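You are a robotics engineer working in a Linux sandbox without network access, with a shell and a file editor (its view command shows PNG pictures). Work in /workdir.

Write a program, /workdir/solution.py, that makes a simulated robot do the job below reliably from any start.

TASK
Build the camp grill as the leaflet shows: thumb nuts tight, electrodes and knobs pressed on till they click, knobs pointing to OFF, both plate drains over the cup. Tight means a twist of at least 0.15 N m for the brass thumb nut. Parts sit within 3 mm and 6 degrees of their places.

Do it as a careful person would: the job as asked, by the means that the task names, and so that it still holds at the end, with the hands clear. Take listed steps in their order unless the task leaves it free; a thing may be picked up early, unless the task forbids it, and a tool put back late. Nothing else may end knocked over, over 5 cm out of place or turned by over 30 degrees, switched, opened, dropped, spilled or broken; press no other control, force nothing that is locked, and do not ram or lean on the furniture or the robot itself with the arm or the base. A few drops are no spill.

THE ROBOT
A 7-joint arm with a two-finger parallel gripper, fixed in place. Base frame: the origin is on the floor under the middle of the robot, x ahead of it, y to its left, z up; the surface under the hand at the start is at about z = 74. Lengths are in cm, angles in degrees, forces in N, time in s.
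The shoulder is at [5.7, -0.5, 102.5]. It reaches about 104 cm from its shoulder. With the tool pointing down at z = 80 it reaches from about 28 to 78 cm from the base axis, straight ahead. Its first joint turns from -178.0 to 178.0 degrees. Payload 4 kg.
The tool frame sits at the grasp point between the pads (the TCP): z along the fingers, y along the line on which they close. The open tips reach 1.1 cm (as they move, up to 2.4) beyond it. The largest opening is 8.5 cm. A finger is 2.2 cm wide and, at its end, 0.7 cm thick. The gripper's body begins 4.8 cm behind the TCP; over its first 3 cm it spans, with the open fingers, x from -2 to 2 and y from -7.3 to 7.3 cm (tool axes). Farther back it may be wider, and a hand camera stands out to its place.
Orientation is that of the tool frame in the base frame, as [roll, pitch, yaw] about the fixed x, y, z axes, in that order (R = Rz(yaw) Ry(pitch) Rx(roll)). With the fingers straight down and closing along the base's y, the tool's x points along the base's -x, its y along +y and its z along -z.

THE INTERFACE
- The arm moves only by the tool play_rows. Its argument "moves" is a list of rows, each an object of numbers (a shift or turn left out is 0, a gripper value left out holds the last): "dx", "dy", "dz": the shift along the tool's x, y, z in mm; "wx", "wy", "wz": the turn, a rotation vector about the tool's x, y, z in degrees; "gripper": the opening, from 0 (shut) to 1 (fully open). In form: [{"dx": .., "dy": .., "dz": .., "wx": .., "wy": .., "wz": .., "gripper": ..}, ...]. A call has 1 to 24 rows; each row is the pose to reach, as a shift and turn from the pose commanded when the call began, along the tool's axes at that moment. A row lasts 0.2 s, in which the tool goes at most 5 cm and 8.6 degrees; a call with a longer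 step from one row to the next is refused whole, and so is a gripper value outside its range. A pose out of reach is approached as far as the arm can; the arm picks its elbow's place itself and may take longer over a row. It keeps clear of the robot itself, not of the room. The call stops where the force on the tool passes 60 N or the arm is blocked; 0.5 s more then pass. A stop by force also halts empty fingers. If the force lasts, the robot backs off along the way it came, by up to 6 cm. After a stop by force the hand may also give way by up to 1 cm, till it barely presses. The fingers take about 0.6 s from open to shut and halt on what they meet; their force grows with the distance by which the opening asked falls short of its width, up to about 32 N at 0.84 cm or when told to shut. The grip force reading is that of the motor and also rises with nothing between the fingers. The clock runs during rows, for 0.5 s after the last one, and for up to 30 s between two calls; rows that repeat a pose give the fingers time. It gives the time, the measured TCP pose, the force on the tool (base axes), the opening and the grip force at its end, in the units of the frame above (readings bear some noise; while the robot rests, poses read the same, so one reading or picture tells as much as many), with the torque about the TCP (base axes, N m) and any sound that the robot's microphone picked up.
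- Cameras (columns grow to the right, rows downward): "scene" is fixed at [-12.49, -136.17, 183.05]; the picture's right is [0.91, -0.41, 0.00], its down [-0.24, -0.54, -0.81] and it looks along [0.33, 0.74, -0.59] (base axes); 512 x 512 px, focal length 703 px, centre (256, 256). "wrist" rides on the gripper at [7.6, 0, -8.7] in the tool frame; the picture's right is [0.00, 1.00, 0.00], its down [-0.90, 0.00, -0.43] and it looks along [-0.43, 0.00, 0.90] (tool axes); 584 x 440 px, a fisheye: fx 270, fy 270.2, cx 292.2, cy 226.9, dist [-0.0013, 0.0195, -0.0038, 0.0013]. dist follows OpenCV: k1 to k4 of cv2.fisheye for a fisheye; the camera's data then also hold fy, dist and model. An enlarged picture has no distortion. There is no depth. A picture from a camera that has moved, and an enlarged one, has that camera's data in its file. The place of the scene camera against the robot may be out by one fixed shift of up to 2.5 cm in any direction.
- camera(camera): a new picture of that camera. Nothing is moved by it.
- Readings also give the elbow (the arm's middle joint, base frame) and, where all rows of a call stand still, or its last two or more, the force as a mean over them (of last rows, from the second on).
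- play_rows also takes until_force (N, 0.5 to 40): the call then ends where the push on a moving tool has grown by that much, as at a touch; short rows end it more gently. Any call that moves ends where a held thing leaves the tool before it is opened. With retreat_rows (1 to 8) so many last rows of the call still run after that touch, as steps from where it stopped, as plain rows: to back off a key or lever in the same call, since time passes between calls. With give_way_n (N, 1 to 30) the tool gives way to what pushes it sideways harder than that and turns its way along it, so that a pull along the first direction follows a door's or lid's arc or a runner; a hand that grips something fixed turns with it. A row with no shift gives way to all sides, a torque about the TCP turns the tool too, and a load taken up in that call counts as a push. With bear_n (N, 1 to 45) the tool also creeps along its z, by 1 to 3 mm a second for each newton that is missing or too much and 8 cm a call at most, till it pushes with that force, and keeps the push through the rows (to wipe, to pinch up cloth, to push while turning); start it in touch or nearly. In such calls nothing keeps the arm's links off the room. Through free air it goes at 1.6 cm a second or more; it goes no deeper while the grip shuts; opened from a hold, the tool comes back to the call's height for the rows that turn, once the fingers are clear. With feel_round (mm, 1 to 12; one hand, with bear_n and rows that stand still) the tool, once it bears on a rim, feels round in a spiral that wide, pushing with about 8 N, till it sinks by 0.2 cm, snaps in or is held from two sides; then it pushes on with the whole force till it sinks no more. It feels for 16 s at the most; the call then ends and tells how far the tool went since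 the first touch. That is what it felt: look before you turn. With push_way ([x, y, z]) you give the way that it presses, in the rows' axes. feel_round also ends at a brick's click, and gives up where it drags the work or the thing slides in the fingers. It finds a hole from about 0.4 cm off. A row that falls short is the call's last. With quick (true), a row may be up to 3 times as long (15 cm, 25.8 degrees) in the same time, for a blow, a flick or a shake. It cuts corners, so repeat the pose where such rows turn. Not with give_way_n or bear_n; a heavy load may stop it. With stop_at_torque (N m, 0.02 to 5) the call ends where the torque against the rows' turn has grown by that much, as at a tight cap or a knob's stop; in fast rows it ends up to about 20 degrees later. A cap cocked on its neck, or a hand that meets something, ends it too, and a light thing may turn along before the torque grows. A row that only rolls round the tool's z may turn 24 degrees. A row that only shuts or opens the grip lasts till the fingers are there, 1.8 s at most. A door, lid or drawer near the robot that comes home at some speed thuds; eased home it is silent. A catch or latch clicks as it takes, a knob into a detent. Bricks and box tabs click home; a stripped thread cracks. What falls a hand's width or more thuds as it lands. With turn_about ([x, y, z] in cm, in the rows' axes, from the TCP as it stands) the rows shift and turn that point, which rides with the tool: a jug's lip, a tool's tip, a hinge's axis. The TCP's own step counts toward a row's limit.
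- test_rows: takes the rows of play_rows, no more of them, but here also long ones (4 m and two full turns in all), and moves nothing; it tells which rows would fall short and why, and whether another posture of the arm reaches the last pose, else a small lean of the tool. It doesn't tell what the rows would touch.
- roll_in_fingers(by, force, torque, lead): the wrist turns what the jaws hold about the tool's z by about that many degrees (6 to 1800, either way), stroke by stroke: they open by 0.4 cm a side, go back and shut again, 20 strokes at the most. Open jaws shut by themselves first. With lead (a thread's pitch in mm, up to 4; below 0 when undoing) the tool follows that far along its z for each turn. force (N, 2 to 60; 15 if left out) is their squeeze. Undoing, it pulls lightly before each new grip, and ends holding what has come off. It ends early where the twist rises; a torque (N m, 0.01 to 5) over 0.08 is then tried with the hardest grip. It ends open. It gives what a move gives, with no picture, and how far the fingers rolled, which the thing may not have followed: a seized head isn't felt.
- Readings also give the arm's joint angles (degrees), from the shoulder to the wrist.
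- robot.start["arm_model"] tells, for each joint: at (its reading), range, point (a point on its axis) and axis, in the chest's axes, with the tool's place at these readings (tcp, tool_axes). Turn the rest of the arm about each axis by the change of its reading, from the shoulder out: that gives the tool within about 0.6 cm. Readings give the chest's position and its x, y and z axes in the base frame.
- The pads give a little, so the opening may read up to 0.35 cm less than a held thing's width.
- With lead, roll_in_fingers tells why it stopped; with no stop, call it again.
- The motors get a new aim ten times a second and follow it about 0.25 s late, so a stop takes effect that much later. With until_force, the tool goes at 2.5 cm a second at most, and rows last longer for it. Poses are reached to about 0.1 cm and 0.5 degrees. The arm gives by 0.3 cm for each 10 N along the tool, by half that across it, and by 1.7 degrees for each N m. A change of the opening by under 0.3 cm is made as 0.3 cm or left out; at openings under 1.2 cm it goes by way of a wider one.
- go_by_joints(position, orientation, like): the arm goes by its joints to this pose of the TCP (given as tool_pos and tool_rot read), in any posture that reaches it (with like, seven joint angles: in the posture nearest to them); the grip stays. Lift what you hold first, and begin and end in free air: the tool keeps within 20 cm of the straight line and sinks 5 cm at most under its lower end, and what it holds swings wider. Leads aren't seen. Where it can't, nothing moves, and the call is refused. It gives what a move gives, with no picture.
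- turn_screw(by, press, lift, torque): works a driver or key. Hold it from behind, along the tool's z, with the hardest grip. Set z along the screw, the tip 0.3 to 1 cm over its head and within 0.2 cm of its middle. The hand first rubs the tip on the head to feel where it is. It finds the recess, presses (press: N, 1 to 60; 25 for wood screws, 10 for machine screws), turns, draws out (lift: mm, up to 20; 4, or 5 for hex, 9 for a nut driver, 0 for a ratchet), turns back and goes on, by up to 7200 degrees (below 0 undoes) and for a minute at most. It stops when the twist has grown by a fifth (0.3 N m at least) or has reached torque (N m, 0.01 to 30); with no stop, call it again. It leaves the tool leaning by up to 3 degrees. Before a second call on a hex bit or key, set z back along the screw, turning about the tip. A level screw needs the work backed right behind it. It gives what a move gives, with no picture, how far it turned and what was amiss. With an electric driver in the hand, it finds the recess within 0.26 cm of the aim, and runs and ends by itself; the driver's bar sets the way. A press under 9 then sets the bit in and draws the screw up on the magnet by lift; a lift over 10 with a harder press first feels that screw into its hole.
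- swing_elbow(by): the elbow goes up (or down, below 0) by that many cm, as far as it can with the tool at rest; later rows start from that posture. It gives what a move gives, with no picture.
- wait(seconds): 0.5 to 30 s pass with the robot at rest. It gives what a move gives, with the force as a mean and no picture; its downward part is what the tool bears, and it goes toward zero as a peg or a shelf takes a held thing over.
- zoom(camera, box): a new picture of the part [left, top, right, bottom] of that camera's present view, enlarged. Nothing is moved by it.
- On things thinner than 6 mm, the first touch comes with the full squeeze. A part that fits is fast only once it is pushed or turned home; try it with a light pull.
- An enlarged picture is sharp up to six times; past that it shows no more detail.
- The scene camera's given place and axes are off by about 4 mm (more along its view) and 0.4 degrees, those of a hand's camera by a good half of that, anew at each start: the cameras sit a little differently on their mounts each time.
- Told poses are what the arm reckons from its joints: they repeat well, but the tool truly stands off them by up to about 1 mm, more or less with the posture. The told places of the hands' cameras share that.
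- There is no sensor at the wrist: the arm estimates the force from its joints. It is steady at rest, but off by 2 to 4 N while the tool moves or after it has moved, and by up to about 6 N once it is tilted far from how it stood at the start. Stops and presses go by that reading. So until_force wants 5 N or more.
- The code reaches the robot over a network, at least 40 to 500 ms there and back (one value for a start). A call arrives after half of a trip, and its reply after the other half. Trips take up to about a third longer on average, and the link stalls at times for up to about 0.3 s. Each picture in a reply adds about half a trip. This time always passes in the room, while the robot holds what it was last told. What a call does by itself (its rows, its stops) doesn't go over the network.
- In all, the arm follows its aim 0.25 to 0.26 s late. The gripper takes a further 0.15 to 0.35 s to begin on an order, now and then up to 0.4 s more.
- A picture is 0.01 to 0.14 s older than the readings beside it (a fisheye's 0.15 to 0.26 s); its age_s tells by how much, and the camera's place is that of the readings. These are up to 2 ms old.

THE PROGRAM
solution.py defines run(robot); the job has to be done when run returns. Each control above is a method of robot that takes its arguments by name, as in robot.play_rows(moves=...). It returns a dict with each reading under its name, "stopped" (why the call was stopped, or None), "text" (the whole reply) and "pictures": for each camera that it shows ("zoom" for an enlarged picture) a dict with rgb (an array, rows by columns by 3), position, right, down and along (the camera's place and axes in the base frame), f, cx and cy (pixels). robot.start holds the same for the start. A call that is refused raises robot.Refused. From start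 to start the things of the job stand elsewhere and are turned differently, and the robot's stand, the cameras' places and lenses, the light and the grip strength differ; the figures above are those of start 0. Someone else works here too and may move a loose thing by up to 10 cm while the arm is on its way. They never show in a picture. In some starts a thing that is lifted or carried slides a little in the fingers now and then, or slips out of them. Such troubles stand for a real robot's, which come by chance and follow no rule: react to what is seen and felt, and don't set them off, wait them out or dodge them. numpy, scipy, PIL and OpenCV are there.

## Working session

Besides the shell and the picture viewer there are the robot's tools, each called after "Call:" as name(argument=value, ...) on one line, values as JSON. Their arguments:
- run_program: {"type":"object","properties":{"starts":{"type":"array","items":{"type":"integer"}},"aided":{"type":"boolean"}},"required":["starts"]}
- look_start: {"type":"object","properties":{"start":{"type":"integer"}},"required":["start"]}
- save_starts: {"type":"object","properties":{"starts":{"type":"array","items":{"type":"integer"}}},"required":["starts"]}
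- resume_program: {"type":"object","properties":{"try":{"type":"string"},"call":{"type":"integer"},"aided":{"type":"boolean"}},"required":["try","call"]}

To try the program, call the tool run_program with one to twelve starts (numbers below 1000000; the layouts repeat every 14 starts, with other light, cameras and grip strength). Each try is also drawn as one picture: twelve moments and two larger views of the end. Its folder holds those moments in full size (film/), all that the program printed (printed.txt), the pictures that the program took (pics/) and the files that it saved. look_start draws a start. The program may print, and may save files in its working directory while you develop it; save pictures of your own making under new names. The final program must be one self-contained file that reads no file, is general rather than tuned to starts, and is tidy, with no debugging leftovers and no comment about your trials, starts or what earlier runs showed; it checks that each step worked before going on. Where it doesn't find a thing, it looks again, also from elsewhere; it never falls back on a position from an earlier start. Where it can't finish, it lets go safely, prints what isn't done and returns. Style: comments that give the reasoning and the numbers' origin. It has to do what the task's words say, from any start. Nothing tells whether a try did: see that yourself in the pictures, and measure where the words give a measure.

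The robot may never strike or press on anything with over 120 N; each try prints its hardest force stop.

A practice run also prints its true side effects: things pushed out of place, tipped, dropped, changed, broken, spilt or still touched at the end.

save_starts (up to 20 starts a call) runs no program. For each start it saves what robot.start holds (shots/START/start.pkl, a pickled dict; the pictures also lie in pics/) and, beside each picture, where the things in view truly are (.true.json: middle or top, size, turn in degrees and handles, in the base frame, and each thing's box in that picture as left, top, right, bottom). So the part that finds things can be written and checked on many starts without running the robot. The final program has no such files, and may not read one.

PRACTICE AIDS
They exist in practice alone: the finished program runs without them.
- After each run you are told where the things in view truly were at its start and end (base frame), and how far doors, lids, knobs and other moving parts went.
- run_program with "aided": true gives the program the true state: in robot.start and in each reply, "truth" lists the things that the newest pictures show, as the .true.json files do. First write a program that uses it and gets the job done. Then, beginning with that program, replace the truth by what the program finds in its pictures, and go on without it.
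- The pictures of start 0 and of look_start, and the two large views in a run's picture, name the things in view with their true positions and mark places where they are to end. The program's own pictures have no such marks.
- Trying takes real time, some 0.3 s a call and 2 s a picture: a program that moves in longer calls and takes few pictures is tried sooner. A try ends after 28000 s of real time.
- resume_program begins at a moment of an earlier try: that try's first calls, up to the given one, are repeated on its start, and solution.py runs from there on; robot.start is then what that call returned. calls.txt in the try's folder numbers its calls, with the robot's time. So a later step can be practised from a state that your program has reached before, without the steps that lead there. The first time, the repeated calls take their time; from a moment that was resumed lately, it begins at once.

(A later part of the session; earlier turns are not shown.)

View /workdir/pics/m.jpg

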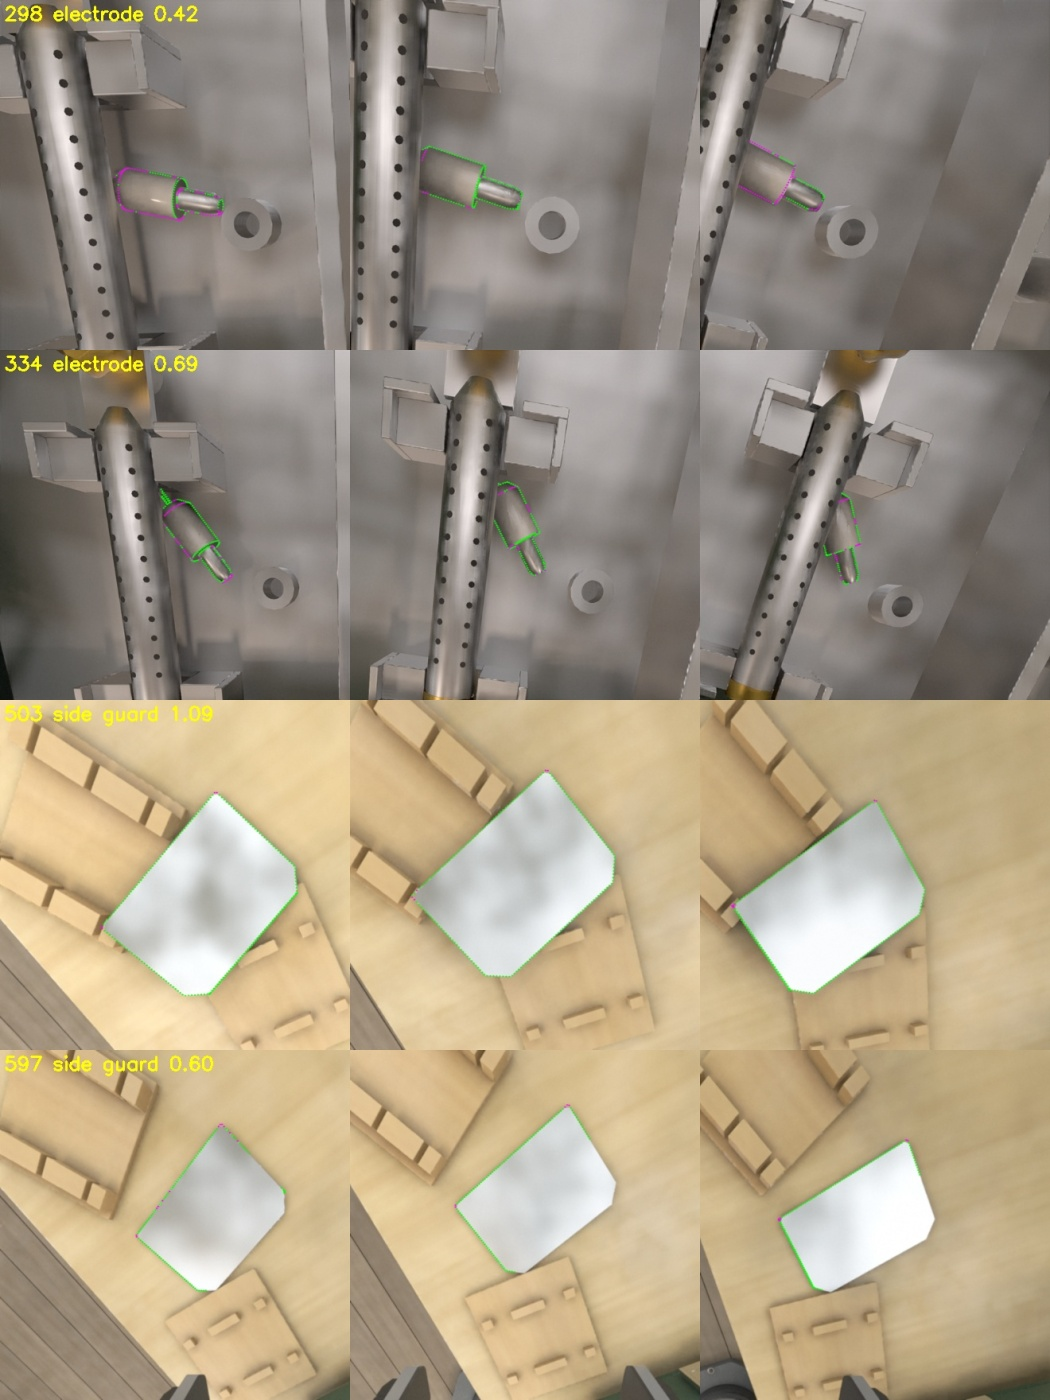

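```bash
cd /workdir && wc -l src/*.py && cat src/c_arm.py
```

```text
   417 src/a_geometry.py
   159 src/b_shapes.py
   176 src/c_arm.py
   318 src/d_finder.py
   198 src/e_world.py
   194 src/f_plans.py
   190 src/g_search.py
   212 src/h_fallen.py
   689 src/i_job.py
    18 src/z_run.py
  2571 total


# ---------------------------------------------------------------- the arm

class Trouble(Exception):
    """A step did not work out; the caller may look again and retry."""


class Kinematics:
    """The arm as two links in an upright plane with the elbow up, used to plan only poses that it can take."""

    def __init__(self, start):
        model = start['arm_model']
        chest = pose(np.array(start['chest axes']).T, start['chest position'])
        points, axes = apply(chest, model['point']), unit(np.array(model['axis']) @ chest[:3, :3].T)
        self.limits = np.array(model['range'])
        self.column = points[0] * [1, 1, 0]
        self.shoulder = self.column + points[1, 2] * EZ
        self.upper, self.fore = abs((points[3] - points[1]) @ axes[2]), abs((points[5] - points[3]) @ axes[4])
        self.hand = abs((apply(chest, model['tcp']) - points[5]) @ axes[6])

    def polar(self, T):
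        """A tool pose as bearing, radius and height about the first joint, lean (2) and the camera's heading.

        Straight lines in these numbers go round the robot and never cross the last joint's end stop.
        """
        bearing = heading(T[:3, 3] - self.column)
        R = rot(EZ, -bearing) @ T[:3, :3]
        lean = align(-EZ, R[:, 2])
        radius = np.linalg.norm((T[:3, 3] - self.column)[:2])
        return np.array([bearing, radius, T[2, 3], *rotvec(lean)[:2], heading(lean.T @ R[:, 0])])

    def from_polar(self, v):
        lean = Rotation.from_rotvec([v[3], v[4], 0], degrees=True).as_matrix()
        return pose(rot(EZ, v[0]) @ lean @ hand_down(v[5]), self.column + v[1] * towards(v[0]) + v[2] * EZ)

    def joints(self, T):
        """The joint angles for a tool pose, or None where the wrist is out of the links' reach."""
        wrist = T[:3, 3] - self.hand * T[:3, 2] - self.shoulder
        span = np.linalg.norm(wrist)
        if not abs(self.upper - self.fore) < span < self.upper + self.fore:
            return None
        elbow = np.degrees(np.arccos((span ** 2 - self.upper ** 2 - self.fore ** 2) / (2 * self.upper * self.fore)))
        shoulder = angle(wrist, EZ) - np.degrees(np.arccos((span ** 2 + self.upper ** 2 - self.fore ** 2) / (2 * self.upper * span)))
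        R = (rot(EZ, heading(wrist)) @ rot(EY, shoulder + elbow)).T @ T[:3, :3]
        return np.array([heading(wrist), shoulder, 0, elbow, -heading(R[:, 2]), angle(R[:, 2], EZ), heading(R[2])])

    def ease(self, T):
        """How many degrees the tightest joint has left; the elbow should also stay bent by 15 degrees, and ahead of the shoulder."""
        joints = self.joints(T)
        if joints is None:
            return -99.0
        turn = self.polar(T)[5]
        joints[6] = turn + wrap(joints[6] - turn)
        # The arm may hold its elbow out sideways, which takes up some of the last joint's range.
        return min(np.min([joints - self.limits[:, 0], self.limits[:, 1] - joints] - 8 * np.eye(7)[6]),
                   joints[1], joints[3] - 15, 100 - abs(joints[4]), 176 - abs(turn))


class Arm:
    """Moves and pictures in terms of the pads' true pose, which is the told one times a fixed offset."""

    def __init__(self, robot):
        self.robot = robot
        self.model = Kinematics(robot.start)
        self.offset, self.mount = np.eye(4), np.eye(4)
        self.holding = 0.0  # the width of what is held
        self.clicked = False
        self.read(robot.start)
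        self.lens = Picture(robot.start['pictures']['wrist'])
        self.camera = inv(self.told) @ self.lens.told

    def read(self, reply, aim=None):
        self.reply = reply
        self.told = pose(Rotation.from_euler('xyz', reply['tool_rot'], degrees=True).as_matrix(), reply['tool_pos'])
        self.width = reply['grip_width']
        self.clicked |= any(line.startswith('heard') and ('snap' in line or 'click' in line) for line in reply['text'].splitlines())
        # Rows count from the pose last commanded, which differs from the one read while something pushes on the hand.
        self.aim = self.pose if aim is None else aim

    @property
    def pose(self):
        return self.told @ self.offset

    def play(self, poses, opening=None, **options):
        moves = []
        for T in poses:
            step = self.offset @ inv(self.aim) @ T @ inv(self.offset)
            moves.append(dict(zip(('dx', 'dy', 'dz', 'wx', 'wy', 'wz'), np.r_[10 * step[:3, 3], rotvec(step)].round(4).tolist())))
            if opening is not None:
                moves[-1]['gripper'] = float(np.clip(opening / FULL_OPENING, 0, 1))
        reply = self.robot.play_rows(moves=moves, **options)
        self.read(reply, None if reply['stopped'] or 'out of reach' in reply['text'] or 'bear_n' in options else poses[-1])
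        if self.holding and ('left the tool' in reply['text'] or self.width < 0.4 * self.holding):
            self.holding = 0.0
            raise Trouble('it slipped out of the fingers')
        return reply

    def follow(self, path, speed=1.0, opening=None, strict=True):
        """Goes through free air along finely spaced poses, gathering and losing speed over three rows."""
        # A row may be 5 cm and 8.6 degrees long; a tenth is kept in hand for the arm's own errors.
        rows = np.cumsum([0] + [max(np.linalg.norm((b - a)[:3, 3]) / 4.5, np.linalg.norm(rotvec(inv(a) @ b)) / 7.6) / speed + 1e-6
                                for a, b in zip(path, path[1:])])
        cuts = np.linspace(0, rows[-1], int(rows[-1] // 17) + 2)
        for start, end in zip(cuts, cuts[1:]):
            count = next(n for n in range(1, 99) if sum(min(1, (i + 1) / 3, (n - i) / 3) for i in range(n)) >= end - start)
            steps = np.cumsum([min(1, (i + 1) / 3, (count - i) / 3) for i in range(count)])
            places = np.interp(start + steps / steps[-1] * (end - start), rows, np.arange(len(path)))
            poses = [between(path[int(x)], path[min(int(x) + 1, len(path) - 1)], x % 1) for x in places]
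            reply = self.play(poses + poses[-1:] * int(end == rows[-1]), opening)
            if reply['stopped'] or (strict and 'out of reach' in reply['text']):
                raise Trouble(f"the arm was stopped on its way: {reply['stopped'] or 'out of reach'}")
        # The joints stick and slip by some 0.4 mm about the command, anew in each move, so only a share of a small error lasts.
        self.aim = between(self.aim, self.pose, 0.4 if near(self.aim, self.pose, 0.25, 1) else 1)

    def go(self, T, speed=1.0, strict=True):
        self.follow([between(self.aim, T, t) for t in np.linspace(0, 1, 25)], speed, strict=strict)

    def push(self, T, force, pace):
        """Goes straight on, by `pace` cm a row, till the push has grown by `force`."""
        start = self.aim
        count = int(np.clip(max(np.linalg.norm((T - start)[:3, 3]) / pace, np.linalg.norm(rotvec(inv(start) @ T)) / 6) + 1, 1, 23))
        stopped = self.play([between(start, T, (i + 1) / count) for i in range(count)], until_force=force)['stopped']
        if stopped:  # the command then lies on the line, as far along as the tool got
            way = (T - start)[:3, 3]
            self.aim = between(start, T, (self.pose - start)[:3, 3] @ way / (way @ way + 1e-4))
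        return stopped

    def touch(self, T, force=6.0, pace=0.45):
        """Goes straight on till something is in the way; returns by how many cm it fell short.

        The force reading wanders by 4 N, so a stop counts only if a second push gets no further.
        """
        way, short = unit((T - self.pose)[:3, 3]), np.inf
        while True:
            stopped = self.push(T, force, pace)
            before, short = short, float((T - self.pose)[:3, 3] @ way)
            if not stopped or short < 0.12 or before - short < 0.12:
                return short
            pace = min(pace, 0.2)

    def drag(self, path):
        """Bears down with 7 N and draws the hand along a level path; sideways it gives way well before the box would slide, at 15 N."""
        path, places = [shifted(T, (self.aim - path[0])[:3, 3]) for T in path], np.linspace(0, len(path) - 1.001, 21)
        self.play(path[:1] * 2 + [between(*path[int(x):int(x) + 2], x % 1) for x in places],
                  bear_n=7, give_way_n=9, push_way=(-self.aim[2, :3]).tolist())

    def grip(self, opening):
        self.holding = 0.0
        self.play([self.aim], opening)

    def raise_elbow(self):
        """The arm lets its elbow drift sideways as the hand rolls; upright, it has the reach that was planned for."""
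        if abs(self.reply['joint angles'][2]) > 25:
            self.read(self.robot.swing_elbow(by=30))

    def reset(self, T):
        """Goes to a pose by the joints, which brings the elbow back into the upright plane."""
        told = T @ inv(self.offset)
        self.read(self.robot.go_by_joints(position=told[:3, 3].tolist(), like=self.model.joints(told).tolist(),
                                          orientation=Rotation.from_matrix(told[:3, :3]).as_euler('xyz', degrees=True).tolist()))

    def look(self, points=None):
        """A wrist picture, enlarged round these points if there are any."""
        if points is None:
            data = self.robot.camera(camera='wrist')['pictures']['wrist']
        else:
            self.lens.told, self.lens.mount = self.told @ self.camera, self.mount
            pixels, size = self.lens.pixel(points), np.array(self.lens.rgb.shape[1::-1])
            low, high = (np.clip(x, 0.12 * size, 0.88 * size) for x in (pixels.min(0), pixels.max(0)))
            half = np.maximum((high - low) / 2 + 6, size / 12)  # more than six times shows no more detail
            box = np.r_[np.maximum((low + high) / 2 - half, 0), np.minimum((low + high) / 2 + half, size)]
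            data = self.robot.zoom(camera='wrist', box=box.tolist())['pictures']['zoom']
        picture = Picture(data, self.mount)
        picture.blockers = [(hand_shape(round(self.width, 1)), self.pose, 0.08)]
        return picture
```

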